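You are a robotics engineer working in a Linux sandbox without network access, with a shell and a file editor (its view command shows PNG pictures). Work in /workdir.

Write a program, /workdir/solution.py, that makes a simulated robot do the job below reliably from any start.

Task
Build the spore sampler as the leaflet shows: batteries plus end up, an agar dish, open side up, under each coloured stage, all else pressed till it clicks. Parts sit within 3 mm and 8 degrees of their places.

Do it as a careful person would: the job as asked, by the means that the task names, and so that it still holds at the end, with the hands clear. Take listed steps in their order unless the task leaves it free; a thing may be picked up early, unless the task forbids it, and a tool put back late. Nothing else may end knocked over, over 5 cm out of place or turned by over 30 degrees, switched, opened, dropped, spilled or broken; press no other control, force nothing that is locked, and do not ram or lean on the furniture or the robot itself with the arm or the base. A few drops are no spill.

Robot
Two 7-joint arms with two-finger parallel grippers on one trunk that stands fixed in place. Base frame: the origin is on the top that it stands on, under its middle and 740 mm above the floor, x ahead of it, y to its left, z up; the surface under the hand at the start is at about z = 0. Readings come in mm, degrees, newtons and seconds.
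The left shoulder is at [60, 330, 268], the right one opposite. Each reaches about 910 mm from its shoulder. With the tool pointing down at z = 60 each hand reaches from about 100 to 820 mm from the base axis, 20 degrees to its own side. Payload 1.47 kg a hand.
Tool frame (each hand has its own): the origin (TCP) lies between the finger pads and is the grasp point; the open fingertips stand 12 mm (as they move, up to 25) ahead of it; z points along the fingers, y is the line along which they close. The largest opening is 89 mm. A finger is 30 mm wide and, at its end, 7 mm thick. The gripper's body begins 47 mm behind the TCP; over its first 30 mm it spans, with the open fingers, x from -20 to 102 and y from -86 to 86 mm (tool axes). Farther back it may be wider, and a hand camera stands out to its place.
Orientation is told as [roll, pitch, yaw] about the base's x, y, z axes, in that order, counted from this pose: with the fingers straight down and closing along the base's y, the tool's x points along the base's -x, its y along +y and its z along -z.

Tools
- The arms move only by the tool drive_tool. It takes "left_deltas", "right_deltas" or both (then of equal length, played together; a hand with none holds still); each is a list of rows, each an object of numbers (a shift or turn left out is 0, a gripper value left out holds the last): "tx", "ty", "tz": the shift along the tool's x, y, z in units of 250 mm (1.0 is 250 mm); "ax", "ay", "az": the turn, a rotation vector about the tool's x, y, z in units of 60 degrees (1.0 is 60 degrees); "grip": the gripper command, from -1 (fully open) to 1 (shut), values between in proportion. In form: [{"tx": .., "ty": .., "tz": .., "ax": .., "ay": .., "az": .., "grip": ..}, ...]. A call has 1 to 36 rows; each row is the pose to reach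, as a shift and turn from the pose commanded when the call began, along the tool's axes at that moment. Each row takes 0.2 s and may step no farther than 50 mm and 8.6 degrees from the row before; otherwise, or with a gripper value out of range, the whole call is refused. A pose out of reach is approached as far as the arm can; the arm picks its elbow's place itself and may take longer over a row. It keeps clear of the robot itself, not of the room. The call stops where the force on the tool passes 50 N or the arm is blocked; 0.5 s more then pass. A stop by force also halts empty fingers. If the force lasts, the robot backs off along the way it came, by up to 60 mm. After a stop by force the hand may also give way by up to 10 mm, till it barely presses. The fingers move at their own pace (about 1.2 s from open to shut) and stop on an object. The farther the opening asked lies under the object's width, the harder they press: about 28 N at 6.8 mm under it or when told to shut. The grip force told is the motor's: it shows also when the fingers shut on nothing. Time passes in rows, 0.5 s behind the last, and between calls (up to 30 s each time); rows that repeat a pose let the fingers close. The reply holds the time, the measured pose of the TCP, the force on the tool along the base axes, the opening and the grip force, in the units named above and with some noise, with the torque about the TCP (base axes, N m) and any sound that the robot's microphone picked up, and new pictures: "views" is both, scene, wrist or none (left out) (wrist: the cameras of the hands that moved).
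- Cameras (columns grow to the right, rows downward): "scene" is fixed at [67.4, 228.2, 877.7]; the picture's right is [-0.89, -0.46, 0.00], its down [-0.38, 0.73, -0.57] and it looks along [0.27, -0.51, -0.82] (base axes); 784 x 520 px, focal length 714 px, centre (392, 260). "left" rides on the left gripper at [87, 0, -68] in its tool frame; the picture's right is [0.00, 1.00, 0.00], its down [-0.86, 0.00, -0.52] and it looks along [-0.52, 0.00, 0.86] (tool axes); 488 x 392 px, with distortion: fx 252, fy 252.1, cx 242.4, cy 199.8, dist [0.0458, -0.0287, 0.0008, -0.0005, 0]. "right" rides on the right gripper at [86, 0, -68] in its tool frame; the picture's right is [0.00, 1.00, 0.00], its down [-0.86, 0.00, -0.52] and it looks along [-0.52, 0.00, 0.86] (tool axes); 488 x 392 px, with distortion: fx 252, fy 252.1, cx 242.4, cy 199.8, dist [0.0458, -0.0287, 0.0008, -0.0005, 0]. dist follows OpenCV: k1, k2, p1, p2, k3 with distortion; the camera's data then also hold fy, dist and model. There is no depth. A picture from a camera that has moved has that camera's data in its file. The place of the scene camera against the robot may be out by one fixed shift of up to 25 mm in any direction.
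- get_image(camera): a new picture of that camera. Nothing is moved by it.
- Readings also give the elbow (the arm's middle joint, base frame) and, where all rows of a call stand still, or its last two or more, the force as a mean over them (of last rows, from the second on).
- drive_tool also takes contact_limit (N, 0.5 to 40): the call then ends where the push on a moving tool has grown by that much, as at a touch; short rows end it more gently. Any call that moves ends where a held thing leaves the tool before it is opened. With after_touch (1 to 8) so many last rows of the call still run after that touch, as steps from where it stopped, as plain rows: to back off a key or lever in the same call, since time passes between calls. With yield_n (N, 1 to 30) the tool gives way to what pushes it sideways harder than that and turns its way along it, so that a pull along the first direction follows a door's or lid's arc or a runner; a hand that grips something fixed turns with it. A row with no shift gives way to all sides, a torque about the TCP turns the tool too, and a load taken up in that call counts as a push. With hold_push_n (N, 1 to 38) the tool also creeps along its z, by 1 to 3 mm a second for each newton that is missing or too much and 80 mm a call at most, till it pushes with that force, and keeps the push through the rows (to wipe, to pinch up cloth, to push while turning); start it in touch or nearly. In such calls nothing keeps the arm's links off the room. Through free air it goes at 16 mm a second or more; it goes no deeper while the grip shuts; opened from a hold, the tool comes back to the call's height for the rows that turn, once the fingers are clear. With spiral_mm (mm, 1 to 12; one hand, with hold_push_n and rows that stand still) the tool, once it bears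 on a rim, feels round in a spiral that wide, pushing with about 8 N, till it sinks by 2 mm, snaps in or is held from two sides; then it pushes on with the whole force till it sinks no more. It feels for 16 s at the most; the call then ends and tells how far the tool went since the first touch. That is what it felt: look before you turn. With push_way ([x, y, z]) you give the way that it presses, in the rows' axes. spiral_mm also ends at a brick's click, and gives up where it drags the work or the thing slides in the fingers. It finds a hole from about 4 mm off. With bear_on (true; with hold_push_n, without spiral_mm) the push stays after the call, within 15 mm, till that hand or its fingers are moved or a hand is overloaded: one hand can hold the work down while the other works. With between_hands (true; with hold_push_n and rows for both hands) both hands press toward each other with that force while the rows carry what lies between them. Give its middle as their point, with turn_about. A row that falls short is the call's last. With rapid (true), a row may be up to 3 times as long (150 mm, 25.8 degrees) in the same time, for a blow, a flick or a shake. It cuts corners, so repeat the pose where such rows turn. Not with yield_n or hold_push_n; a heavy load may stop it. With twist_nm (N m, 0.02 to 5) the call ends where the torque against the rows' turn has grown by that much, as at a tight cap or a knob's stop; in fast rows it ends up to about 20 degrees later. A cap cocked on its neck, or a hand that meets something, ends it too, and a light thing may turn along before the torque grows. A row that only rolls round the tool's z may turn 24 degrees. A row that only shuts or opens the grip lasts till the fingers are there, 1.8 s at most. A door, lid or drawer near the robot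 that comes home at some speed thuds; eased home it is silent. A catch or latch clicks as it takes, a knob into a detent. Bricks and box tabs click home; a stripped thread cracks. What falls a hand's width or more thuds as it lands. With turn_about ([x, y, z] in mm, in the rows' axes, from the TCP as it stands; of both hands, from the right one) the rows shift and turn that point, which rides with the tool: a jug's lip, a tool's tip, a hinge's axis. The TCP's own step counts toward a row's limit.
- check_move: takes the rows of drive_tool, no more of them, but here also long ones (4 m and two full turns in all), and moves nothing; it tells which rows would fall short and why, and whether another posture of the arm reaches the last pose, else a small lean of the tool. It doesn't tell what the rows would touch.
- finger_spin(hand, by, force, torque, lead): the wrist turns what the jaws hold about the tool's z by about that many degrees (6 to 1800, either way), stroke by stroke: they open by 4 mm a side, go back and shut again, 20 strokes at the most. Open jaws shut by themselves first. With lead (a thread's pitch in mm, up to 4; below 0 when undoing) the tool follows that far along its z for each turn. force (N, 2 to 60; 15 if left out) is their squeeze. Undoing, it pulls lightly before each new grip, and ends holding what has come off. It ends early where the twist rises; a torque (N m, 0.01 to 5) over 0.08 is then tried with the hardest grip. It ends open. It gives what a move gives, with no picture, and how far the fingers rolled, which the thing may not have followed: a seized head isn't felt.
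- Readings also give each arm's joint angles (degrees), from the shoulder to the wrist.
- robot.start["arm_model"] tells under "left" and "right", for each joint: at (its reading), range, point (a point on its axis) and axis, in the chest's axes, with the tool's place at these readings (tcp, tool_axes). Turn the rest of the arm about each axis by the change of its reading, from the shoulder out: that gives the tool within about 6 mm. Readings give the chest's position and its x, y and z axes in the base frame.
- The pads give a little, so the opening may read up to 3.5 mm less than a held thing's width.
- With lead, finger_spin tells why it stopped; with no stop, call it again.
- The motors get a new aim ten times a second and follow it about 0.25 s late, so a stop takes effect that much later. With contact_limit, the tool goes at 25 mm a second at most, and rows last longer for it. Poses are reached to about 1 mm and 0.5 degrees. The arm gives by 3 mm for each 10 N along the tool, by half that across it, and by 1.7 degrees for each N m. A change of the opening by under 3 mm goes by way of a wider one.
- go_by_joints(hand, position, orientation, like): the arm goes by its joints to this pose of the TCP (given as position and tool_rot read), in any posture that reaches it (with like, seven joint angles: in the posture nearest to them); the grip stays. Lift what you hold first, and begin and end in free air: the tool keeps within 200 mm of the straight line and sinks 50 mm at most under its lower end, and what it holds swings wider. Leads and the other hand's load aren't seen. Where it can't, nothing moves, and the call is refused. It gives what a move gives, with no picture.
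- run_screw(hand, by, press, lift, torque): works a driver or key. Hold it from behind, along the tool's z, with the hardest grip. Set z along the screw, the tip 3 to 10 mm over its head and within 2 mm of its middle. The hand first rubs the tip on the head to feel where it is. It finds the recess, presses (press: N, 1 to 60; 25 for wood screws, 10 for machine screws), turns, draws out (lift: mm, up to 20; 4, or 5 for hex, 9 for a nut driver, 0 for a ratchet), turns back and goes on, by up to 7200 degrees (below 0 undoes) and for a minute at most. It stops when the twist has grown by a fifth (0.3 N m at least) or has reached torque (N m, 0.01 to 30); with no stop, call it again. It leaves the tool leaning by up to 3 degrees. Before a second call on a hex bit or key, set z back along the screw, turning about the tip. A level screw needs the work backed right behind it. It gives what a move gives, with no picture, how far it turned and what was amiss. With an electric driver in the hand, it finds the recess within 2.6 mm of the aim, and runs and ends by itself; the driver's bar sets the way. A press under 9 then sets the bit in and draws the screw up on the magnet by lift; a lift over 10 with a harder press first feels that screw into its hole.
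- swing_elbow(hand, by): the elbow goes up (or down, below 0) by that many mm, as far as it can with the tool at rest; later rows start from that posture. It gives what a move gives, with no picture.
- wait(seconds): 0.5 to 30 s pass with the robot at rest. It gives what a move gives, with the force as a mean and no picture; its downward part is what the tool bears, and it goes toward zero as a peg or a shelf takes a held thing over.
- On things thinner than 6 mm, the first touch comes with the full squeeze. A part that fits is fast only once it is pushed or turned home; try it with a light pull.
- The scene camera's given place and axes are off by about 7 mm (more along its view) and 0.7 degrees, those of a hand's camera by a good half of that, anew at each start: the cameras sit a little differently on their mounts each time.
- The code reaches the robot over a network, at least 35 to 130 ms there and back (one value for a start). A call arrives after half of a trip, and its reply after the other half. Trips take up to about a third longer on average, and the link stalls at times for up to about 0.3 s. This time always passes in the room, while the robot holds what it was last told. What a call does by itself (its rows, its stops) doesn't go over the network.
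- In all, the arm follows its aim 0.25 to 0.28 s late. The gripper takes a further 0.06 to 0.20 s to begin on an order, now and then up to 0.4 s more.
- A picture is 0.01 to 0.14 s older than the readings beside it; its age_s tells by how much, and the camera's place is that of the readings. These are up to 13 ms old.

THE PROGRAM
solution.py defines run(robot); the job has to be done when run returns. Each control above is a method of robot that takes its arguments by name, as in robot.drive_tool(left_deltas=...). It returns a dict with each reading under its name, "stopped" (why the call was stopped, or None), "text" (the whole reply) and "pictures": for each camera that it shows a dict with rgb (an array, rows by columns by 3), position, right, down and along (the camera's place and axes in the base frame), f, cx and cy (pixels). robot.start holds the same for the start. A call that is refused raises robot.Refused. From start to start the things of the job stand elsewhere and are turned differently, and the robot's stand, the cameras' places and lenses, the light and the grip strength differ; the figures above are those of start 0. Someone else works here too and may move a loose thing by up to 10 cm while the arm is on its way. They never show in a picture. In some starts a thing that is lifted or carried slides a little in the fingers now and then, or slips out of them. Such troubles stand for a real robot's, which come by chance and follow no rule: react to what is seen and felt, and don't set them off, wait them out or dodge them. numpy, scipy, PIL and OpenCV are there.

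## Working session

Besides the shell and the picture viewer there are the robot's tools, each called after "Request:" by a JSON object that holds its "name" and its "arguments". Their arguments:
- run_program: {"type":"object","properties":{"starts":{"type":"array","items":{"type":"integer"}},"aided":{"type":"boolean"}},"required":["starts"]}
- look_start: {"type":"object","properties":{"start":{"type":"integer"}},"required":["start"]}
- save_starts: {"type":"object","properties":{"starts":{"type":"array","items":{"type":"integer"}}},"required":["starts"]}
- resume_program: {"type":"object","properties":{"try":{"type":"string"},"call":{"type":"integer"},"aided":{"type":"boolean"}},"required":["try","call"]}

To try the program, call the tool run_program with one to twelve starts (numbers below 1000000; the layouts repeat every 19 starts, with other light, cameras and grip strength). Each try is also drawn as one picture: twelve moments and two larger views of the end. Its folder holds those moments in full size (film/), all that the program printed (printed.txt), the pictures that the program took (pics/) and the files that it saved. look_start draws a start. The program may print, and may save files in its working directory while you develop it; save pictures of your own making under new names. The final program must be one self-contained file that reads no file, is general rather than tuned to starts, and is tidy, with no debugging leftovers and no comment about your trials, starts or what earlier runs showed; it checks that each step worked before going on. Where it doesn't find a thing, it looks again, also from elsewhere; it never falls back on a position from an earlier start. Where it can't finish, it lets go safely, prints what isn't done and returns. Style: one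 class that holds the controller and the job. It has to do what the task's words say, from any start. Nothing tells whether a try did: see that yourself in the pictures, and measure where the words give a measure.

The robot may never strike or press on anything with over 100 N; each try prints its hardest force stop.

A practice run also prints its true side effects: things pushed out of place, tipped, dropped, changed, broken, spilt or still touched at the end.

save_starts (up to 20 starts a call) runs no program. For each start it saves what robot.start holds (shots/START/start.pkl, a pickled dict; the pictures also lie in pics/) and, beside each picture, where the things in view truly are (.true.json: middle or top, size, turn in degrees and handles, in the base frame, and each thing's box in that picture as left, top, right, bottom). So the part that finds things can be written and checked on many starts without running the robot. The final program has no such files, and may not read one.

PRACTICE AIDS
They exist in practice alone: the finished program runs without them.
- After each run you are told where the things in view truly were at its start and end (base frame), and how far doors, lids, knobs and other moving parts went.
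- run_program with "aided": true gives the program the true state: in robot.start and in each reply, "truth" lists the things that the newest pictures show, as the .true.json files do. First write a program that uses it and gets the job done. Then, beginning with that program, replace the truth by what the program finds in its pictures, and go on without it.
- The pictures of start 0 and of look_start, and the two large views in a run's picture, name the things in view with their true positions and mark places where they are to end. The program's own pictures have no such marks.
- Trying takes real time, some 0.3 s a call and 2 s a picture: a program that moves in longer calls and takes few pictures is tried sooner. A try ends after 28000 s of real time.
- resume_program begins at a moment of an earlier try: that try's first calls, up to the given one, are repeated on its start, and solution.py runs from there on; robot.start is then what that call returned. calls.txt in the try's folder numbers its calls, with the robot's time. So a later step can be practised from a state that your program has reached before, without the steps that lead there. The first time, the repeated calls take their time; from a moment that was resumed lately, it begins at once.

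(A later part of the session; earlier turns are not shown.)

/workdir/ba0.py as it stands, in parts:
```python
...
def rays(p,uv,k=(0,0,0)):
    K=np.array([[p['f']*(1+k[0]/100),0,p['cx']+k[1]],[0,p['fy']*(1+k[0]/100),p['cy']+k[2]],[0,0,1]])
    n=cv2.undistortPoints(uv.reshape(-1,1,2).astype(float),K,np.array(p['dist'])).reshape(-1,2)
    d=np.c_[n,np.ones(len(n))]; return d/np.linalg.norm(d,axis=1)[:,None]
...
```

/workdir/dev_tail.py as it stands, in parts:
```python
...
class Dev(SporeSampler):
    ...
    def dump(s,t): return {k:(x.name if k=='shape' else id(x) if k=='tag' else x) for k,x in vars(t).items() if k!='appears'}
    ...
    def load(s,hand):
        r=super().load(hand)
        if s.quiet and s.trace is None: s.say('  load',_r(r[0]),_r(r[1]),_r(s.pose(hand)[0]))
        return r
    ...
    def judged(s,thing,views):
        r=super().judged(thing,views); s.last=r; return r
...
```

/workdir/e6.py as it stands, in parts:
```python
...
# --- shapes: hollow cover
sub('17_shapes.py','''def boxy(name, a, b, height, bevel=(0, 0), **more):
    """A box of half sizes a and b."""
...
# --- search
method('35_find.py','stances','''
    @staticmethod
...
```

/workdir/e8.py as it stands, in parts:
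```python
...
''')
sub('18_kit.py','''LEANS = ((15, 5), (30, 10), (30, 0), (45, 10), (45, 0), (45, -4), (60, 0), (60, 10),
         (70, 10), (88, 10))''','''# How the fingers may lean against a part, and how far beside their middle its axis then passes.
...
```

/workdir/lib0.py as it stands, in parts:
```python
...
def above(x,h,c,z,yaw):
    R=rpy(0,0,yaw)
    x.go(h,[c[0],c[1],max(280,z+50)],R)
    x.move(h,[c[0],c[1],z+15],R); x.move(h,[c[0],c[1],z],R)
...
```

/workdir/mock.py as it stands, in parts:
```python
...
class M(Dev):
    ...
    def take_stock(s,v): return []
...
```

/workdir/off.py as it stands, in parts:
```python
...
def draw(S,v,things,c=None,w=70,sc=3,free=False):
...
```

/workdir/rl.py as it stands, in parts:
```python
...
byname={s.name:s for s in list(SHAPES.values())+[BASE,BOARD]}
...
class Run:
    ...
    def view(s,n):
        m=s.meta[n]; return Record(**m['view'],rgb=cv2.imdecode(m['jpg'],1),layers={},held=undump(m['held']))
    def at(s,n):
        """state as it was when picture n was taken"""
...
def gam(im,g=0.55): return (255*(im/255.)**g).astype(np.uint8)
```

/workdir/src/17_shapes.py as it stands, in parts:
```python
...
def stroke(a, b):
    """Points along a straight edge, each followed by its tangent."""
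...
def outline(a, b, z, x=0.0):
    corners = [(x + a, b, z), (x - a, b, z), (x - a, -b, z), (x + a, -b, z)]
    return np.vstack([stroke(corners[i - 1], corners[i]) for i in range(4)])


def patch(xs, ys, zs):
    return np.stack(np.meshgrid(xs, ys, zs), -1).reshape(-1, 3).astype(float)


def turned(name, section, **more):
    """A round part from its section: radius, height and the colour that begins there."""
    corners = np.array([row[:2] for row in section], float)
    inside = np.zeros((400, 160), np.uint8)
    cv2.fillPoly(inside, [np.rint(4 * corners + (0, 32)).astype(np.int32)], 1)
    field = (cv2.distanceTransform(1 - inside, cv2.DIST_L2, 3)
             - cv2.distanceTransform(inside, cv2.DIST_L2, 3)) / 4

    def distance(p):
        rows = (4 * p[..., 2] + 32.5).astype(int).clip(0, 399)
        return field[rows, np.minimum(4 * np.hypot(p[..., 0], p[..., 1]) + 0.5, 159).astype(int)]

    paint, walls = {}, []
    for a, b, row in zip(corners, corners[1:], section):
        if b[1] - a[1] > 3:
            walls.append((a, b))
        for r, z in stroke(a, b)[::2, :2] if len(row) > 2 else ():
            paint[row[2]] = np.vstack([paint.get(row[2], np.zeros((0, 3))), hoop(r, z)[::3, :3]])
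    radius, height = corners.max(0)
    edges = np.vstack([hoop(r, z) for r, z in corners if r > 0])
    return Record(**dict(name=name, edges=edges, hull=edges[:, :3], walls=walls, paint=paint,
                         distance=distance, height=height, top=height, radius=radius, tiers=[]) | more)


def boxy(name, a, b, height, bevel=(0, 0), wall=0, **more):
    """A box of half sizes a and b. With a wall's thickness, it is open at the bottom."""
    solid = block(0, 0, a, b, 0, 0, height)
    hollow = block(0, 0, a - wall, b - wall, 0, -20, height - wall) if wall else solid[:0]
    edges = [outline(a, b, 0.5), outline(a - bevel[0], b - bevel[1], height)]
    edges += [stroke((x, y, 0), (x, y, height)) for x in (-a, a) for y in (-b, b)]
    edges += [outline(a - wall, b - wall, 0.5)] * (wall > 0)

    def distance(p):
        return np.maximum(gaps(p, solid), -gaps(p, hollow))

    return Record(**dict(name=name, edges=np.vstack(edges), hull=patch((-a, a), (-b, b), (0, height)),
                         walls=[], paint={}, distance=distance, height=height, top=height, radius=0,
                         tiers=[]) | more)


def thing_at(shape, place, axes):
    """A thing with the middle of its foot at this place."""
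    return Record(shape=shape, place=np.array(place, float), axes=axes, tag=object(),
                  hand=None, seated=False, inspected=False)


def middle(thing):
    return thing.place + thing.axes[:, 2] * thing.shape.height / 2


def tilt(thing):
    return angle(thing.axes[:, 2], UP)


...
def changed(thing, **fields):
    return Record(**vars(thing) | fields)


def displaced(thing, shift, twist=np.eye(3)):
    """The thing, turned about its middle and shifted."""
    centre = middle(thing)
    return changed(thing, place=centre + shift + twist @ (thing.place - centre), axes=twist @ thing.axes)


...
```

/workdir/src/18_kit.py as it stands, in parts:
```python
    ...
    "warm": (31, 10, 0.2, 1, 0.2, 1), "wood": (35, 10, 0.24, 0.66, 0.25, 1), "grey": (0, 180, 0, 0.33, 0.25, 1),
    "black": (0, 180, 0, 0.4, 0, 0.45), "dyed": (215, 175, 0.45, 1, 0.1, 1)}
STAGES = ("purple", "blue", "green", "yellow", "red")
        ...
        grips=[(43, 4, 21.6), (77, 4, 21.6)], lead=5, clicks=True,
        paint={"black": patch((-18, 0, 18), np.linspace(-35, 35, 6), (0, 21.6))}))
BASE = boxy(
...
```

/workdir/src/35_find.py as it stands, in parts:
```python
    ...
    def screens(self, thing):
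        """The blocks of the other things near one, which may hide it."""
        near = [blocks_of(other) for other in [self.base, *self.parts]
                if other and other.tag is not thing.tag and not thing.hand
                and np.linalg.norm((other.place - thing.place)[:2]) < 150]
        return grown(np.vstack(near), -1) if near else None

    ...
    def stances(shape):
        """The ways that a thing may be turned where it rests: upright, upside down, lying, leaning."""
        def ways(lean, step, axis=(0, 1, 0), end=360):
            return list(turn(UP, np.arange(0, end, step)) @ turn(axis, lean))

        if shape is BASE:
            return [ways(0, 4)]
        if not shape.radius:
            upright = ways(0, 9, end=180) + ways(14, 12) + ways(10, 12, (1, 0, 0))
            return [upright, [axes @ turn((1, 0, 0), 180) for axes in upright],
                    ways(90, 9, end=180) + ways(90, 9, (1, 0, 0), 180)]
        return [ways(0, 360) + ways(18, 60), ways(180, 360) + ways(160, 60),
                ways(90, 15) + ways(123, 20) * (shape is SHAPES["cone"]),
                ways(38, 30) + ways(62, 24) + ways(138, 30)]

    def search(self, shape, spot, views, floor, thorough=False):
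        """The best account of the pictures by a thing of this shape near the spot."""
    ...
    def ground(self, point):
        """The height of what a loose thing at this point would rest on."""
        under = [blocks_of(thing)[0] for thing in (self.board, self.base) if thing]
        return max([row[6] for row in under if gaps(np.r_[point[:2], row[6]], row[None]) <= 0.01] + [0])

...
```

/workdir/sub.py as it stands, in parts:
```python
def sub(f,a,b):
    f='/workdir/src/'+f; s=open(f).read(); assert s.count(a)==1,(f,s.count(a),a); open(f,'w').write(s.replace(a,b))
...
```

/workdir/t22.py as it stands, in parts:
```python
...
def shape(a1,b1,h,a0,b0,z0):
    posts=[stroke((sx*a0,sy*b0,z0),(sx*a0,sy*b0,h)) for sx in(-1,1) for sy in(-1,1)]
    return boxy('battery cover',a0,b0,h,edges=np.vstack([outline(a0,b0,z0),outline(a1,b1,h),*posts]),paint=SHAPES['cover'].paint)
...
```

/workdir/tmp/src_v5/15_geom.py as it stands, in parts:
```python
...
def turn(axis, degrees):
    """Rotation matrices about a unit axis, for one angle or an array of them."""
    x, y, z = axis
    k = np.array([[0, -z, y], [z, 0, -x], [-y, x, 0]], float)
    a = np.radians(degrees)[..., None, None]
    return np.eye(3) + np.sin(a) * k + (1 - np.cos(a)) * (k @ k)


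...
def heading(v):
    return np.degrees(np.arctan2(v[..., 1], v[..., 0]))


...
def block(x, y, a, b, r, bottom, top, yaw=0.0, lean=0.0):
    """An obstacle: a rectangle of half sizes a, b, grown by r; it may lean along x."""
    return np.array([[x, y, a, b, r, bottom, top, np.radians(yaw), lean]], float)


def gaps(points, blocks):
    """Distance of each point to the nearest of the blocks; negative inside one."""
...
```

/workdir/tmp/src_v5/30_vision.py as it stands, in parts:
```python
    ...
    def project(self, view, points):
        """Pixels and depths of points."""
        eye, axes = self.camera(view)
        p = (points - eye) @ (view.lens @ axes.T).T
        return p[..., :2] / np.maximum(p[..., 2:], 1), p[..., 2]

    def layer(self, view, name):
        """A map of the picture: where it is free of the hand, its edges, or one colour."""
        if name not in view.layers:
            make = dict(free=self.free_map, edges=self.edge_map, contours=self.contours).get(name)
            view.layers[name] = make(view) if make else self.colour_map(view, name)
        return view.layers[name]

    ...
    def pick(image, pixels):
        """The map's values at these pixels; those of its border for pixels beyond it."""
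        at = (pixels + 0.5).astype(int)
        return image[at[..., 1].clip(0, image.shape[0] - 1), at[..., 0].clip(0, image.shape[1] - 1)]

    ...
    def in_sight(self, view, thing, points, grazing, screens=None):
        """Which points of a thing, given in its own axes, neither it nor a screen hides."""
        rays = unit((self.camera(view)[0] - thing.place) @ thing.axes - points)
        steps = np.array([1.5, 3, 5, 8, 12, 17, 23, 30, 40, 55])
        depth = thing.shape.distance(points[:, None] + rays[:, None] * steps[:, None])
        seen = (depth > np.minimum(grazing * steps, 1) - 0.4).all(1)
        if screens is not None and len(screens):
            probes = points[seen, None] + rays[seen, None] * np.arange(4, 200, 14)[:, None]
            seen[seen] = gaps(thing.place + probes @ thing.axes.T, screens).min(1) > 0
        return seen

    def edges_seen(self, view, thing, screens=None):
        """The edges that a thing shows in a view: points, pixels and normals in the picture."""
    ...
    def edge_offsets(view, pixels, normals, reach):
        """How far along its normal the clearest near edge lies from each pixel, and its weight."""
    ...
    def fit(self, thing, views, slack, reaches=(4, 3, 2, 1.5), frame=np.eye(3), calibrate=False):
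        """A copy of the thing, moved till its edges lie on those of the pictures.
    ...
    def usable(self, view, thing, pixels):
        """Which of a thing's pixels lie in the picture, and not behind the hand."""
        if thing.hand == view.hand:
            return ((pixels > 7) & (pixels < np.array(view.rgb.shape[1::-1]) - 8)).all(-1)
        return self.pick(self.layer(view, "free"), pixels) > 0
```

View /workdir/tmp/a.png

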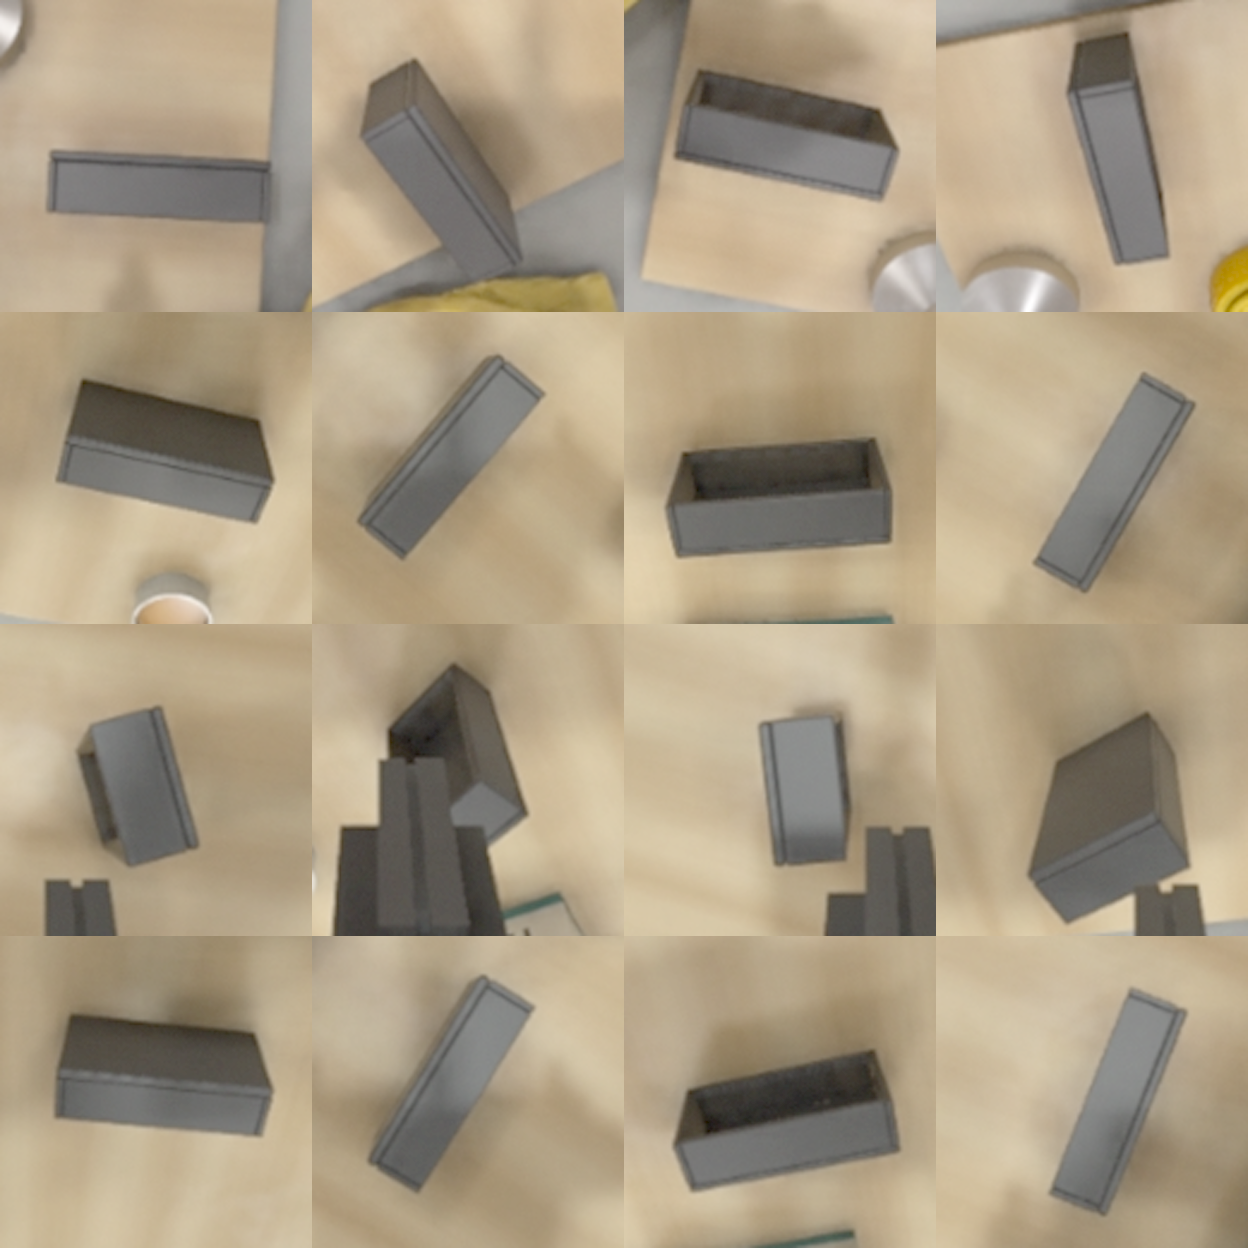

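```bash
cd /workdir && cp -r src tmp/src_v6 && cat > t61.py <<'E'
"""index of seeks in batch 030: run, views, found description, truth"""
import re,pickle,glob
from rl import *
cases=[]
for d in sorted(glob.glob('runs/030_*')):
    r=d[5:]; R=Run(r)
    for l in open(d+'/log.txt'):
        m=re.match(r'(\d+) \d+s +found \[(\d+), (\d+)\] ([a-z ]+) \[(.*?)\] tilt ([\d.]+) like ([\d.]+) match ([\d.]+)',l)
        if not m: continue
        a,b=int(m[2]),int(m[3]); name=m[4]; place=np.array(eval(m[5]))
        key={'battery':'sampler battery','battery cover':'cover'}.get(name,name.split()[0] if 'stage' in name else name.split()[-1])
        T=[t for n in range(a,b+1) for t in (R.meta[n]['view']['truth'] or []) if key in t['name'] and not(key=='sampler battery' and 'cover' in t['name'])]
        t=min(T,key=lambda t:np.linalg.norm(place-t['centre'])) if T else None
        cases.append(dict(run=r,a=a,b=b,name=name,place=place,tilt=float(m[6]),like=float(m[7]),match=float(m[8]),truth=t))
pickle.dump(cases,open('tmp/cases.pkl','wb'))
for i,c in enumerate(cases):
    t=c['truth']
    if c['tilt']>12 or (t and t['tilt']>12) or c['like']<0.45: print(i,c['run'][-2:],c['a'],c['b'],c['name'].split()[-1],np.round(c['place']).astype(int),'t%.0f l%.2f m%.2f'%(c['tilt'],c['like'],c['match']),t and ('T%d d%.0f'%(t['tilt'],np.linalg.norm((c['place']-t['centre'])[:2]))))
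print(cases[0]['truth'])
E
python3 t61.py | tr -s ' '
```

```text
0 57 28 31 battery [ 480 -532 22] t91 l0.64 m0.89 T90 d26
4 57 72 75 cover [ 385 -100 31] t180 l0.73 m0.84 None
5 57 76 79 cover [ 385 -100 30] t180 l0.72 m0.81 None
6 57 80 83 cover [ 385 -100 31] t180 l0.73 m0.84 None
7 57 84 87 cover [ 385 -100 31] t180 l0.71 m0.82 None
8 57 88 91 cover [ 385 -100 31] t180 l0.73 m0.87 None
9 57 92 95 cover [ 385 -100 31] t180 l0.72 m0.86 None
10 57 96 99 cover [ 385 -100 31] t180 l0.72 m0.86 None
11 57 100 103 cover [ 385 -100 31] t180 l0.73 m0.87 None
12 57 104 107 cover [ 385 -100 31] t180 l0.73 m0.85 None
13 57 108 111 cover [ 385 -100 31] t180 l0.71 m0.86 None
14 57 112 115 cover [ 385 -100 31] t180 l0.72 m0.83 None
15 57 116 119 cover [ 385 -100 31] t180 l0.72 m0.83 None
16 57 120 123 cover [ 385 -100 31] t180 l0.72 m0.84 None
17 58 29 32 battery [ 389 -294 22] t91 l0.63 m0.84 T90 d26
18 58 38 41 battery [ 447 -311 22] t90 l0.51 m0.78 T90 d26
21 58 70 73 cover [ 309 -367 31] t178 l0.76 m0.85 None
22 58 75 78 dish [ 177 -333 6] t18 l0.68 m0.83 T18 d2
23 58 84 87 cover [ 477 -402 30] t90 l0.67 m0.73 None
25 58 109 112 dish [292 98 23] t178 l0.75 m0.87 T180 d1
26 58 119 122 stage [ 185 -135 7] t17 l0.64 m0.83 T17 d4
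27 58 126 129 stage [252 -49 36] t179 l0.71 m0.77 T180 d1
28 58 130 133 stage [252 -49 36] t180 l0.76 m0.79 T180 d1
30 58 142 145 stage [252 -49 36] t180 l0.77 m0.75 T180 d1
31 58 153 156 stage [268 -70 36] t89 l0.55 m0.57 T90 d14
34 58 180 183 cap [300 -96 9] t0 l0.63 m0.82 T180 d0
35 58 192 195 meter [ 334 -377 18] t90 l0.54 m0.86 T90 d39
36 58 198 201 dish [ 175 -333 5] t14 l0.70 m0.76 T17 d1
37 61 29 32 battery [ 272 -208 23] t92 l0.58 m0.85 T90 d26
38 61 35 38 battery [ 272 -208 23] t91 l0.58 m0.88 T90 d26
39 61 41 44 battery [ 272 -208 22] t91 l0.60 m0.86 T90 d26
40 61 47 50 battery [ 272 -208 23] t91 l0.60 m0.86 T90 d26
41 61 53 56 battery [ 272 -208 23] t92 l0.61 m0.88 T90 d26
42 61 59 62 battery [ 272 -208 23] t91 l0.57 m0.86 T90 d25
43 61 65 68 battery [ 272 -208 22] t91 l0.60 m0.89 T90 d26
44 61 71 74 battery [ 272 -208 23] t91 l0.58 m0.89 T90 d26
45 61 77 80 battery [ 272 -208 23] t91 l0.57 m0.87 T90 d26
46 61 83 86 battery [ 272 -208 23] t91 l0.56 m0.88 T90 d26
47 61 94 97 battery [ 238 -218 22] t90 l0.50 m0.87 T90 d24
48 61 103 106 battery [ 237 -219 9] t0 l0.42 m0.80 T0 d1
49 62 29 32 battery [275 126 58] t168 l0.51 m0.77 T168 d7
50 62 38 41 battery [ 545 -298 14] t92 l0.55 m0.78 T90 d26
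52 62 57 60 battery [299 241 22] t90 l0.51 m0.74 T90 d26
53 62 66 69 battery [291 238 9] t0 l0.39 m0.80 T0 d1
55 62 83 85 cover [340 228 32] t180 l0.73 m0.84 None
56 62 86 89 cover [340 228 31] t179 l0.74 m0.84 None
58 62 101 104 cover [272 240 30] t90 l0.50 m0.68 None
59 62 113 116 cover [388 211 31] t180 l0.81 m0.92 None
60 62 122 125 cover [271 240 30] t90 l0.42 m0.66 None
61 62 134 137 cover [388 210 31] t180 l0.80 m0.90 None
62 62 143 146 cover [270 240 30] t90 l0.47 m0.66 None
63 62 155 158 cover [388 210 31] t180 l0.80 m0.88 None
64 63 29 32 battery [ 352 -333 22] t92 l0.55 m0.79 T90 d25
65 63 29 32 meter [ 293 -292 18] t90 l0.43 m0.78 T90 d38
69 63 79 82 cover [ 189 -576 22] t180 l0.78 m0.91 None
70 63 88 91 cover [ 388 -321 30] t89 l0.46 m0.70 None
71 63 95 98 cover [ 387 -321 30] t89 l0.51 m0.73 None
72 63 105 108 cover [ 448 -331 30] t91 l0.47 m0.70 None
73 63 115 118 cover [ 451 -321 30] t90 l0.42 m0.66 None
74 63 127 130 cover [ 447 -341 31] t180 l0.79 m0.89 None
76 63 142 145 cover [ 442 -312 31] t90 l0.54 m0.65 None
78 63 167 170 stage [355 70 44] t136 l0.66 m0.59 T135 d9
79 63 167 170 cap [378 95 11] t14 l0.42 m0.59 T0 d3
80 63 171 174 stage [356 70 44] t136 l0.59 m0.50 T135 d9
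81 63 180 183 stage [237 -10 36] t89 l0.55 m0.59 T90 d14
86 64 29 32 battery [261 35 22] t90 l0.54 m0.80 T90 d24
87 64 38 41 battery [235 -1 23] t91 l0.52 m0.86 T90 d26
88 64 44 47 battery [354 170 21] t64 l0.33 m0.41 T90 d230
89 64 48 51 battery [234 -2 20] t89 l0.58 m0.86 T90 d25
90 64 52 55 battery [355 167 18] t60 l0.35 m0.54 T90 d229
91 64 56 59 battery [234 -2 20] t90 l0.60 m0.86 T90 d25
92 64 60 63 battery [354 161 20] t91 l0.35 m0.70 T90 d223
93 64 64 67 battery [235 -1 23] t90 l0.55 m0.85 T90 d26
95 64 141 144 battery [235 -1 22] t90 l0.53 m0.85 T90 d26
96 64 145 148 battery [235 -1 23] t91 l0.49 m0.86 T90 d26
99 64 173 176 cover [ 419 -163 30] t179 l0.65 m0.77 T180 d1
100 64 177 180 cover [ 419 -163 30] t180 l0.66 m0.80 T180 d1
101 64 186 189 cover [400 38 81] t170 l0.50 m0.91 T90 d190
102 65 28 31 battery [ 480 -145 22] t90 l0.47 m0.79 T90 d25
106 65 81 84 stage [ 262 -567 36] t179 l0.68 m0.69 T180 d1
107 65 85 88 stage [ 262 -567 35] t180 l0.70 m0.74 T180 d0
108 65 94 97 stage [ 264 -539 36] t89 l0.59 m0.63 T90 d13
109 65 110 123 cone [ 398 -141 39] t124 l0.45 m0.69 T124 d16
110 65 124 127 cone [ 398 -141 38] t124 l0.41 m0.63 T124 d16
111 65 133 136 cone [419 -84 38] t123 l0.53 m0.61 T124 d16
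112 65 142 145 cone [439 -70 39] t123 l0.42 m0.57 T124 d17
113 65 148 151 cone [653 -73 29] t98 l0.34 m0.31 T124 d201
114 65 182 185 cone [ 515 -420 30] t60 l0.42 m0.42 T124 d345
115 65 190 203 cone [439 -71 39] t123 l0.36 m0.59 T124 d17
116 65 204 207 cone [439 -71 39] t123 l0.46 m0.47 T124 d16
117 65 213 216 cone [458 -98 40] t124 l0.44 m0.48 T124 d16
118 65 222 225 cone [ 464 -103 40] t124 l0.44 m0.44 T124 d17
119 66 29 32 battery [ 308 -317 21] t90 l0.52 m0.79 T90 d24
120 66 44 47 battery [ 239 -349 9] t0 l0.41 m0.67 T0 d1
122 66 63 66 cover [ 442 -219 31] t180 l0.68 m0.85 None
123 66 148 161 cover [ 299 -352 31] t90 l0.30 m0.55 None
124 66 180 193 cover [ 299 -351 31] t91 l0.32 m0.62 None
125 67 29 32 battery [342 -45 22] t90 l0.57 m0.67 T90 d25
126 67 44 47 battery [297 42 21] t90 l0.55 m0.81 T90 d26
128 67 66 69 cover [ 348 -396 47] t90 l0.44 m0.62 T90 d12
129 67 76 79 cover [ 354 -355 31] t180 l0.79 m0.88 T180 d1
130 67 85 88 cover [ 358 -366 30] t90 l0.56 m0.63 T90 d11
131 67 108 111 cover [ 418 -448 31] t180 l0.77 m0.85 T180 d1
132 67 117 120 cover [ 349 -451 30] t89 l0.45 m0.75 T90 d11
133 67 172 185 cover [ 349 -450 30] t89 l0.32 m0.69 T90 d11
134 67 186 189 cover [ 349 -451 30] t90 l0.53 m0.69 T90 d11
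135 67 210 223 cover [470 277 22] t85 l0.36 m0.31 T90 d736
136 67 224 227 cover [750 260 8] t27 l0.39 m0.55 T90 d811
137 67 228 230 cover [694 85 22] t175 l0.40 m0.50 T90 d631
138 68 29 32 battery [463 99 21] t91 l0.56 m0.79 T90 d26
143 68 86 89 stage [427 54 35] t179 l0.70 m0.67 T180 d2
144 68 95 98 stage [447 92 36] t90 l0.54 m0.62 T90 d14
145 68 104 106 cone [184 163 7] t16 l0.56 m0.76 T16 d5
150 68 143 146 meter [299 84 18] t90 l0.49 m0.82 T90 d38
151 69 28 31 battery [ 244 -391 22] t90 l0.56 m0.64 T90 d26
152 69 37 40 battery [ 268 -398 22] t90 l0.52 m0.76 T90 d25
155 69 69 72 cover [ 261 -474 31] t179 l0.76 m0.84 T180 d1
156 69 78 81 cover [ 239 -461 30] t90 l0.45 m0.69 T90 d12
159 69 118 121 stage [ 424 -594 36] t178 l0.65 m0.74 T180 d1
160 69 122 125 stage [ 424 -593 36] t179 l0.66 m0.70 T180 d0
161 69 131 134 stage [ 420 -518 37] t89 l0.59 m0.67 T90 d13
162 69 143 146 cone [ 302 -135 38] t123 l0.33 m0.59 T124 d16
163 69 152 155 cone [ 250 -101 39] t124 l0.34 m0.58 T124 d16
164 69 161 164 cone [ 250 -101 40] t124 l0.38 m0.59 T124 d16
165 69 170 173 cone [ 251 -101 40] t124 l0.40 m0.61 T124 d16
166 69 208 211 cone [ 515 -354 30] t60 l0.38 m0.43 T124 d354
167 69 216 229 cone [ 251 -101 39] t123 l0.33 m0.60 T124 d16
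168 69 230 233 cone [ 251 -101 40] t124 l0.32 m0.57 T124 d16
169 70 26 29 battery [176 52 12] t90 l0.50 m0.75 T90 d26
170 70 35 38 battery [ 270 -199 21] t90 l0.46 m0.75 T90 d25
172 70 51 54 battery [251 84 21] t90 l0.47 m0.80 T90 d24
174 70 79 82 cover [ 310 -398 30] t90 l0.46 m0.71 None
175 70 83 86 cover [ 310 -398 29] t90 l0.55 m0.76 None
176 70 95 98 dish [ 401 -323 23] t180 l0.77 m0.85 T180 d1
177 70 108 111 stage [ 438 -210 36] t180 l0.69 m0.77 T180 d1
178 70 112 115 stage [ 438 -211 36] t179 l0.68 m0.74 T180 d0
179 70 121 124 stage [ 448 -220 37] t90 l0.60 m0.67 T90 d14
182 70 158 161 meter [ 519 -128 11] t36 l0.35 m0.70 T90 d263
183 70 166 179 meter [ 473 -118 59] t84 l0.31 m0.46 T90 d226
184 70 180 183 meter [478 -92 64] t87 l0.31 m0.33 T90 d209
185 70 184 187 meter [331 27 18] t90 l0.38 m0.82 T90 d37
{'name': 'sampler battery', 'centre': [480.0, -557.0, 22.0], 'size': [26.0, 26.0, 50.0], 'yaw': 0.0, 'tilt': 90, 'foot_top_z': [4.0, 40.0]}
```

```bash
cd /workdir && cat > t62.py <<'E'
"""re-run the search on recorded seeks"""
from rl import *
cases=pickle.load(open('tmp/cases.pkl','rb')); runs={}
def setup(i):
    c=cases[i]; R=runs.setdefault(c['run'],None) or runs.__setitem__(c['run'],Run(c['run'])) or runs[c['run']]
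    S,_=R.at(c['b']); V=[R.view(n) for n in range(c['a'],c['b']+1)]; S.seat=S.base.place+S.base.axes@(66,0,46); S.phantoms=[]
    return S,V,c
if __name__=='__main__':
  for i in map(int,sys.argv[1:]):
    S,V,c=setup(i); t0=time.process_time(); F=S.take_stock(V); t=c['truth']
    print(i,c['name'].split()[-1],'T%s'%(t and t['tilt']),'|'.join('%s d%.0f t%.0f h%.0f l%.2f m%.2f'%(p.shape.name.split()[-1],np.linalg.norm((middle(p)-(t['centre'] if t else c['place']))[:2]),tilt(p),heading(p.axes[:,2]),p.likeness,p.match) for p in F),'%.0fs'%(time.process_time()-t0),flush=True)
E
cat > t63.py <<'E'
from t62 import *
ims=[]
for i in map(int,sys.argv[1:]):
    S,V,c=setup(i); t=c['truth']; cen=np.array(t['centre'] if t else c['place'],float)
    p=S.search(byname[c['name']],cen,V,S.ground(cen),True); print(i,np.round(p.place),'t%.0f h%.0f l%.2f m%.2f'%(tilt(p),heading(p.axes[:,2]),p.likeness,p.match))
    row=[gam(draw(S,v,[p],w=int(max(p.shape.height,2*p.shape.radius or 77)*0.8),sc=1),0.5) for v in V[:0]]
    w=int(max(p.shape.height,2*p.shape.radius or 77)*0.85)
    row=[cv2.resize(gam(draw(S,v,[p],w=w,sc=300/(2*w)),0.6),(300,300)) for v in V[:4]]; row+=[row[0]*0]*(4-len(row)); ims.append(np.hstack(row))
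cv2.imwrite('tmp/a.png',np.vstack(ims)[...,::-1])
E
python3 - <<'E'
from sub import *
sub('17_shapes.py','''    edges += [outline(a - wall, b - wall, 0.5)] * (wall > 0)
''','''    if wall:
        c, d, roof = a - wall, b - wall, height - wall
        edges += [outline(c, d, 0.5), outline(a, b, roof)]
''')
sub('18_kit.py','''paint={"black": patch((-18, 0, 18), np.linspace(-35, 35, 6), (0, 21.6))}))''','''paint={"black": np.vstack([patch((-16, 0, 16), np.linspace(-32, 32, 5), (18, 21.4)),
                                   patch((-21.6, 21.6), np.linspace(-32, 32, 5), (5, 15)),
                                   patch((-12, 12), (-38.7, 38.7), (5, 15))])}))''')
sub('35_find.py','''ways(90, 9, end=180) + ways(90, 9, (1, 0, 0), 180)]''','''ways(90, 9) + ways(90, 9, (1, 0, 0))]''')
E
python3 t63.py 58 70 128 130
```

```text
58 [294. 241.  31.] t90 h-180 l0.60 m0.60
70 [ 388. -321.   30.] t89 h90 l0.55 m0.69
128 [ 356. -416.   47.] t91 h112 l0.59 m0.64
130 [ 357. -344.   30.] t92 h-90 l0.61 m0.59
```

View /workdir/tmp/a.png

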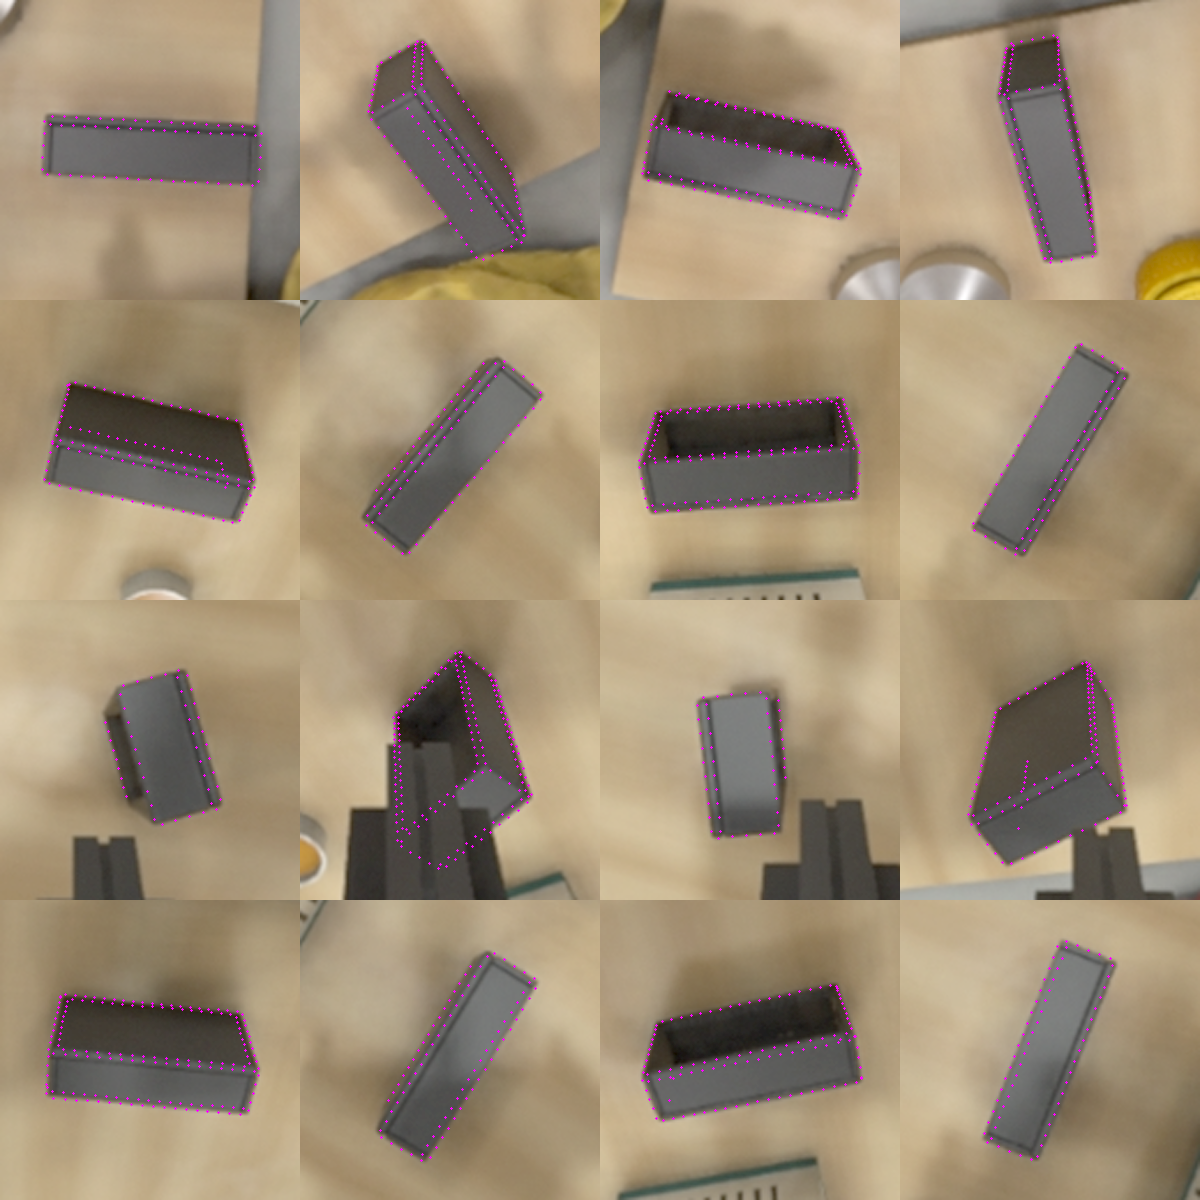

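```bash
cd /workdir && python3 - <<'E'
from sub import *
s=open('src/17_shapes.py').read()
a=s.index('def boxy('); b=s.index('def thing_at(')
s=s[:a]+'''def boxy(name, a, b, height, bevel=(0, 0), wall=0, **more):
    """A box of half sizes a and b. With a wall's thickness, it shows a rim below and a seam above."""
    solid = block(0, 0, a, b, 0, 0, height)
    edges = [outline(a, b, 0.5), outline(a - bevel[0], b - bevel[1], height)]
    edges += [stroke((x, y, 0), (x, y, height)) for x in (-a, a) for y in (-b, b)]
    edges += [outline(a - wall, b - wall, 0), outline(a, b, height - wall)] if wall else []
    return Record(**dict(name=name, edges=np.vstack(edges), hull=patch((-a, a), (-b, b), (0, height)),
                         walls=[], paint={}, distance=lambda points: gaps(points, solid),
                         height=height, top=height, radius=0, tiers=[]) | more)


'''+s[b:]
open('src/17_shapes.py','w').write(s)
sub('18_kit.py','(18, 21.4)),','(0, 21.4)),')
E
cat > t64.py <<'E'
from t62 import *
for i in (23,58,60,62,70,71,72,73,76,128,130,132,134,156,174,175, 4,21,55,69,99,122,155,1,2,3):
    S,V,c=setup(i)
    if 'cover' not in c['name']: continue
    t=c['truth']; cen=np.array(t['centre'] if t else c['place'],float)
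    p=S.search(byname[c['name']],cen,V,S.ground(cen),True); o=[]
    q=S.judged(S.fit(displaced(p,0,turn(p.axes[:,1],180)),V,[4,4,3,8,8,8],(3,2,1.5)),V)
    print(i,' | '.join('t%.0f h%.0f l%.2f m%.2f M%.1f'%(tilt(x),heading(x.axes[:,2]),x.likeness,x.match,x.merit) for x in (p,q)),flush=True)
E
python3 t64.py
```

```text
23 t89 h90 l0.74 m0.79 M10.6 | t92 h-90 l0.65 m0.61 M7.4
58 t90 h-180 l0.59 m0.67 M7.7 | t90 h1 l0.47 m0.62 M5.6
60 t89 h-180 l0.58 m0.66 M7.6 | t90 h0 l0.46 m0.60 M5.4
62 t89 h-179 l0.57 m0.67 M7.6 | t90 h1 l0.46 m0.61 M5.4
70 t90 h90 l0.57 m0.71 M7.5 | t91 h-90 l0.54 m0.61 M6.1
71 t91 h90 l0.60 m0.69 M7.1 | t90 h-91 l0.51 m0.56 M4.9
72 t89 h-90 l0.61 m0.77 M8.5 | t91 h90 l0.55 m0.56 M5.5
73 t91 h-88 l0.59 m0.75 M8.1 | t89 h92 l0.49 m0.60 M5.5
76 t90 h-0 l0.60 m0.72 M8.1 | t90 h180 l0.45 m0.61 M4.9
128 t90 h112 l0.52 m0.66 M5.6 | t90 h-67 l0.47 m0.56 M4.4
130 t89 h90 l0.63 m0.68 M7.9 | t92 h-90 l0.54 m0.59 M5.9
132 t89 h-0 l0.52 m0.74 M7.3 | t91 h180 l0.44 m0.63 M5.1
134 t91 h-1 l0.58 m0.62 M6.6 | t90 h179 l0.46 m0.52 M4.3
156 t91 h90 l0.53 m0.68 M6.8 | t90 h-90 l0.45 m0.57 M4.8
174 t91 h135 l0.45 m0.77 M6.0 | t90 h-45 l0.43 m0.64 M4.6
175 t91 h135 l0.47 m0.77 M6.4 | t90 h-45 l0.43 m0.60 M4.5
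4 t0 h116 l0.56 m0.80 M9.7 | t180 h-67 l0.57 m0.78 M9.1
21 t178 h33 l0.76 m0.86 M11.0 | t2 h-115 l0.69 m0.78 M10.8
55 t179 h-57 l0.50 m0.84 M6.0 | t1 h77 l0.44 m0.77 M4.9
69 t180 h70 l0.79 m0.88 M14.3 | t1 h-125 l0.77 m0.76 M12.3
99 t3 h-14 l0.48 m0.73 M6.2 | t179 h-114 l0.46 m0.75 M6.3
122 t180 h-47 l0.37 m0.77 M5.9 | t1 h-179 l0.36 m0.76 M5.9
155 t179 h-153 l0.47 m0.83 M7.9 | t0 h15 l0.45 m0.73 M6.8
2 t9 h177 l0.71 m0.84 M12.5 | t171 h10 l0.51 m0.55 M5.5
3 t169 h-107 l0.56 m0.76 M7.7 | t10 h77 l0.54 m0.86 M8.9
```

```bash
cd /workdir && cat > t65.py <<'E'
from t62 import *
rows=[]
for i in (4,99,122,3):
    S,V,c=setup(i); t=c['truth']; cen=np.array(t['centre'] if t else c['place'],float); cen[2]=20
    row=[]
    for v in V[:3]:
        px=S.project(v,cen)[0]; row.append(gam(draw(S,v,[],c=px,w=55,sc=2),0.5))
    for v in V[:3]:
        px=S.project(v,cen)[0]; e=np.linalg.norm(S.layer(v,'edges'),axis=2); w=changed(v,rgb=np.dstack([e*255]*3).astype(np.uint8)); row.append(draw(S,w,[],c=px,w=55,sc=2))
    rows.append(np.hstack(row))
cv2.imwrite('tmp/a.png',np.vstack(rows)[...,::-1])
E
python3 t65.py
```

```text
(no output)
```

View /workdir/tmp/a.png

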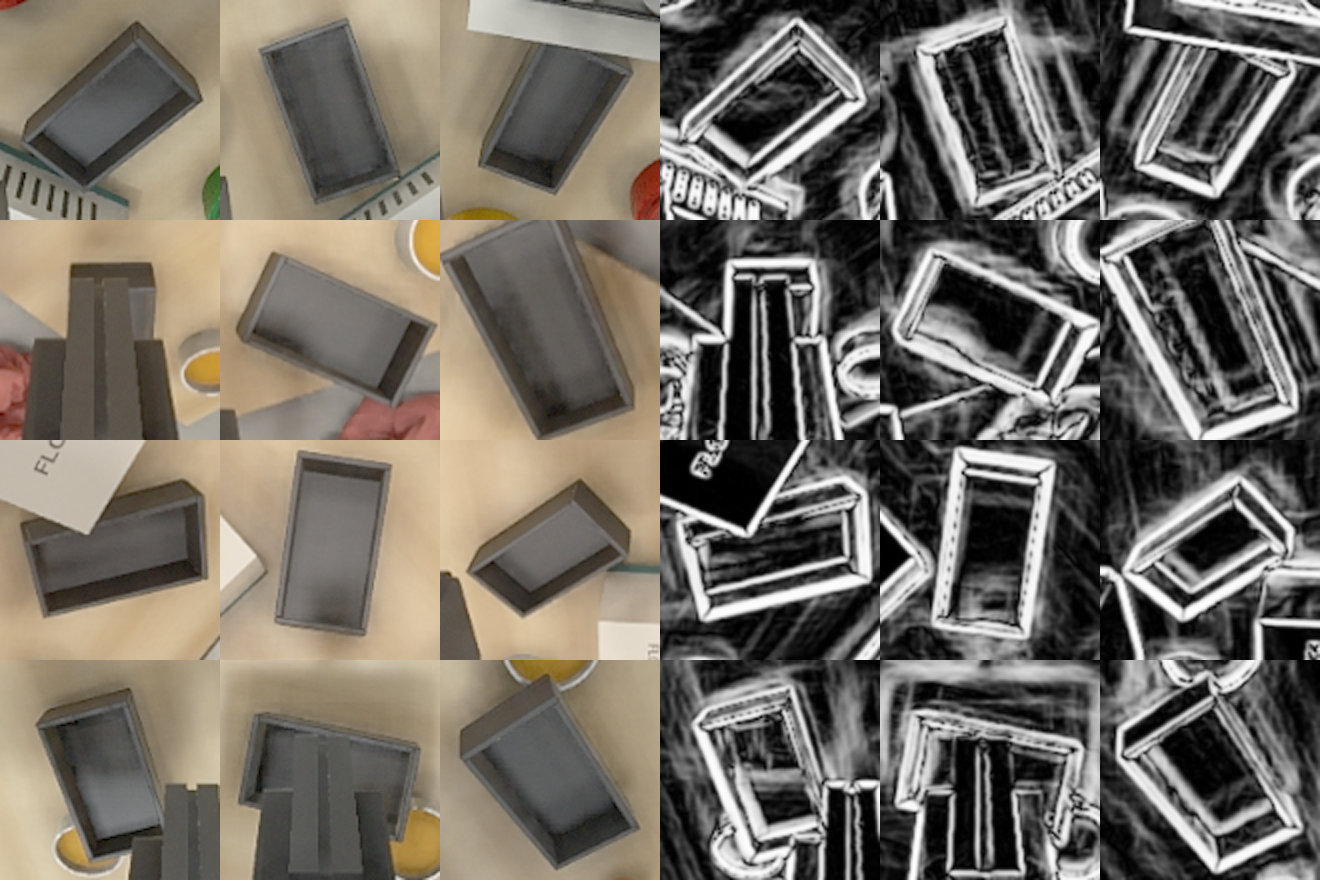

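```bash
cd /workdir && python3 - <<'E'
from sub import *
s=open('src/17_shapes.py').read()
a=s.index('def boxy('); b=s.index('def thing_at(')
s=s[:a]+'''def boxy(name, a, b, height, bevel=(0, 0), wall=0, **more):
    """A box of half sizes a and b. With a wall's thickness, it is open at the bottom."""
    solid = block(0, 0, a, b, 0, 0, height)
    edges = [outline(a, b, 0.5), outline(a - bevel[0], b - bevel[1], height)]
    edges += [stroke((x, y, 0), (x, y, height)) for x in (-a, a) for y in (-b, b)]
    mouth = (a - wall, b - wall) if wall else None
    if mouth:
        edges += [outline(*mouth, 0), outline(*mouth, height - wall), outline(a, b, height - wall)]
    return Record(**dict(name=name, edges=np.vstack(edges), hull=patch((-a, a), (-b, b), (0, height)),
                         walls=[], paint={}, distance=lambda points: gaps(points, solid), mouth=mouth,
                         height=height, top=height, radius=0, tiers=[]) | more)


'''+s[b:]
s=s.replace('distance=distance, height=height, top=height, radius=radius, tiers=[]) | more)','distance=distance, mouth=None, height=height, top=height, radius=radius,\n                         tiers=[]) | more)')
open('src/17_shapes.py','w').write(s)
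sub('30_vision.py','''        if screens is not None and len(screens):
''','''        if thing.shape.mouth:
            exits = points[:, :2] - rays[:, :2] * points[:, 2:] / np.minimum(rays[:, 2:], -1e-6)
            seen |= (np.abs(exits) < thing.shape.mouth).all(1) & (thing.shape.distance(points) < -1)
        if screens is not None and len(screens):
''')
sub('18_kit.py','(0, 21.4)),','(18, 21.4)),')
E
cat > t66.py <<'E'
from t62 import *
for i in (23,58,70,128,132,174, 4,55,99,122,155,3):
    S,V,c=setup(i); t=c['truth']; cen=np.array(t['centre'] if t else c['place'],float)
    p=S.search(byname[c['name']],cen,V,S.ground(cen),True); H=[]
    for v in V:
        pts=p.shape.paint['black']; pts=pts[S.in_sight(v,p,pts,0.15,S.screens(p))]; at=S.project(v,p.place+pts@p.axes.T)[0]; at=at[S.usable(v,p,at)]
        H.append(S.pick(cv2.cvtColor(v.rgb,cv2.COLOR_RGB2HSV_FULL),at))
    H=np.vstack(H)/255
    q=S.judged(S.fit(displaced(p,0,turn(p.axes[:,1],180)),V,[4,4,3,8,8,8],(3,2,1.5)),V)
    print(i,' | '.join('t%.0f h%.0f l%.2f m%.2f M%.1f'%(tilt(x),heading(x.axes[:,2]),x.likeness,x.match,x.merit) for x in (p,q)),'s',np.percentile(H[:,1],[50,80,95]),'v',np.percentile(H[:,2],[50,80,95]),flush=True)
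E
python3 t66.py
```

```text
23 t89 h90 l0.72 m0.77 M10.2 | t92 h-90 l0.61 m0.59 M6.8 s [0.13 0.17 0.27] v [0.19 0.24 0.29]
58 t90 h-180 l0.64 m0.67 M8.4 | t90 h1 l0.49 m0.62 M5.8 s [0.05 0.36 0.43] v [0.21 0.26 0.29]
70 t89 h90 l0.58 m0.72 M7.9 | t91 h-90 l0.57 m0.57 M6.1 s [0.09 0.4  0.56] v [0.2  0.25 0.28]
128 t90 h112 l0.57 m0.65 M6.1 | t90 h-67 l0.45 m0.54 M4.1 s [0.36 0.4  0.48] v [0.16 0.23 0.25]
132 t89 h-0 l0.58 m0.74 M8.2 | t91 h180 l0.49 m0.63 M5.7 s [0.06 0.39 0.45] v [0.22 0.26 0.3 ]
174 t89 h135 l0.47 m0.62 M4.8 | t92 h-46 l0.48 m0.49 M3.9 s [0.13 0.45 0.53] v [0.18 0.21 0.26]
4 t0 h116 l0.56 m0.80 M9.7 | t180 h-60 l0.54 m0.73 M9.1 s [0.11 0.39 0.54] v [0.1  0.14 0.28]
55 t179 h-40 l0.54 m0.74 M6.3 | t1 h77 l0.44 m0.77 M4.9 s [0.13 0.41 0.54] v [0.14 0.16 0.17]
99 t179 h-67 l0.48 m0.71 M6.7 | t2 h68 l0.46 m0.71 M6.1 s [0.17 0.44 0.61] v [0.17 0.2  0.24]
122 t180 h-5 l0.46 m0.78 M8.2 | t1 h-175 l0.36 m0.77 M6.0 s [0.19 0.48 0.58] v [0.15 0.2  0.26]
155 t180 h-145 l0.47 m0.75 M8.0 | t0 h34 l0.45 m0.73 M6.8 s [0.31 0.45 0.56] v [0.14 0.18 0.27]
3 t169 h-105 l0.57 m0.72 M8.0 | t10 h77 l0.54 m0.86 M8.9 s [0.09 0.38 0.48] v [0.16 0.22 0.25]
```

```bash
cd /workdir && python3 - <<'E'
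from sub import *
sub('18_kit.py','''"black": (0, 180, 0, 0.4, 0, 0.45), ''','''"black": (0, 180, 0, 0.4, 0, 0.45), "dark": (0, 180, 0, 0.7, 0, 0.4), ''')
sub('18_kit.py','''paint={"black": np.vstack''','''paint={"dark": np.vstack''')
E
cat > t67.py <<'E'
from t62 import *
C=byname['battery cover']; F=[]
for i in (4,21,55,59,69,99,122,155,129,23,58,70):
    S,V,c=setup(i); t=c['truth']; cen=np.array(t['centre'] if t else c['place'],float)
    p=S.search(C,cen,V,S.ground(cen),True)
    if tilt(p)<30: p=S.fit(displaced(p,0,turn(p.axes[:,1],180)),V,[4,4,3,8,8,8],(3,2,1.5))
    F.append((S.mount,S,V,p))
# offsets of each edge group, in mm, from a fit of the outer edges
a,b,h=21.4,38.5,21.2
def score(edges):
    m=[]
    for mount,S,V,p in F:
        S.mount=mount; q=changed(p,shape=changed(C,edges=edges,mouth=(a-2,b-2)))
        for v in V:
            _,px,n=S.edges_seen(v,q); u=S.usable(v,q,px)
            if u.any():
                o,w=S.edge_offsets(v,px[u],n[u],1.5); m+=list(w*(np.abs(o)<0.5))
    return '%.2f'%np.mean(m)
print('rim',[(w,score(outline(a-w,b-w,0))) for w in (1.2,1.6,2,2.4,2.8,3.2,3.6)])
for w in (1.5,2,2.5,3): print('floor',w,[(r,score(outline(a-w,b-w,h-r))) for r in (1.2,2,3,4,5)])
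print('seam',[(r,score(outline(a,b,h-r))) for r in (1,1.5,2,2.5,3,3.5,4)])
print('corner',[(w,score(np.vstack([stroke((x,y,1),(x,y,h-3)) for x in (w-a,a-w) for y in (w-b,b-w)]))) for w in (1.5,2,2.5,3)])
E
python3 t67.py
```

```text
rim [(1.2, '0.21'), (1.6, '0.15'), (2, '0.25'), (2.4, '0.54'), (2.8, '0.70'), (3.2, '0.47'), (3.6, '0.20')]
floor 1.5 [(1.2, '0.32'), (2, '0.32'), (3, '0.22'), (4, '0.22'), (5, '0.20')]
floor 2 [(1.2, '0.25'), (2, '0.28'), (3, '0.20'), (4, '0.11'), (5, '0.12')]
floor 2.5 [(1.2, '0.30'), (2, '0.34'), (3, '0.38'), (4, '0.24'), (5, '0.12')]
floor 3 [(1.2, '0.27'), (2, '0.32'), (3, '0.43'), (4, '0.50'), (5, '0.39')]
seam [(1, '0.63'), (1.5, '0.64'), (2, '0.61'), (2.5, '0.45'), (3, '0.35'), (3.5, '0.38'), (4, '0.33')]
corner [(1.5, '0.25'), (2, '0.26'), (2.5, '0.28'), (3, '0.26')]
```

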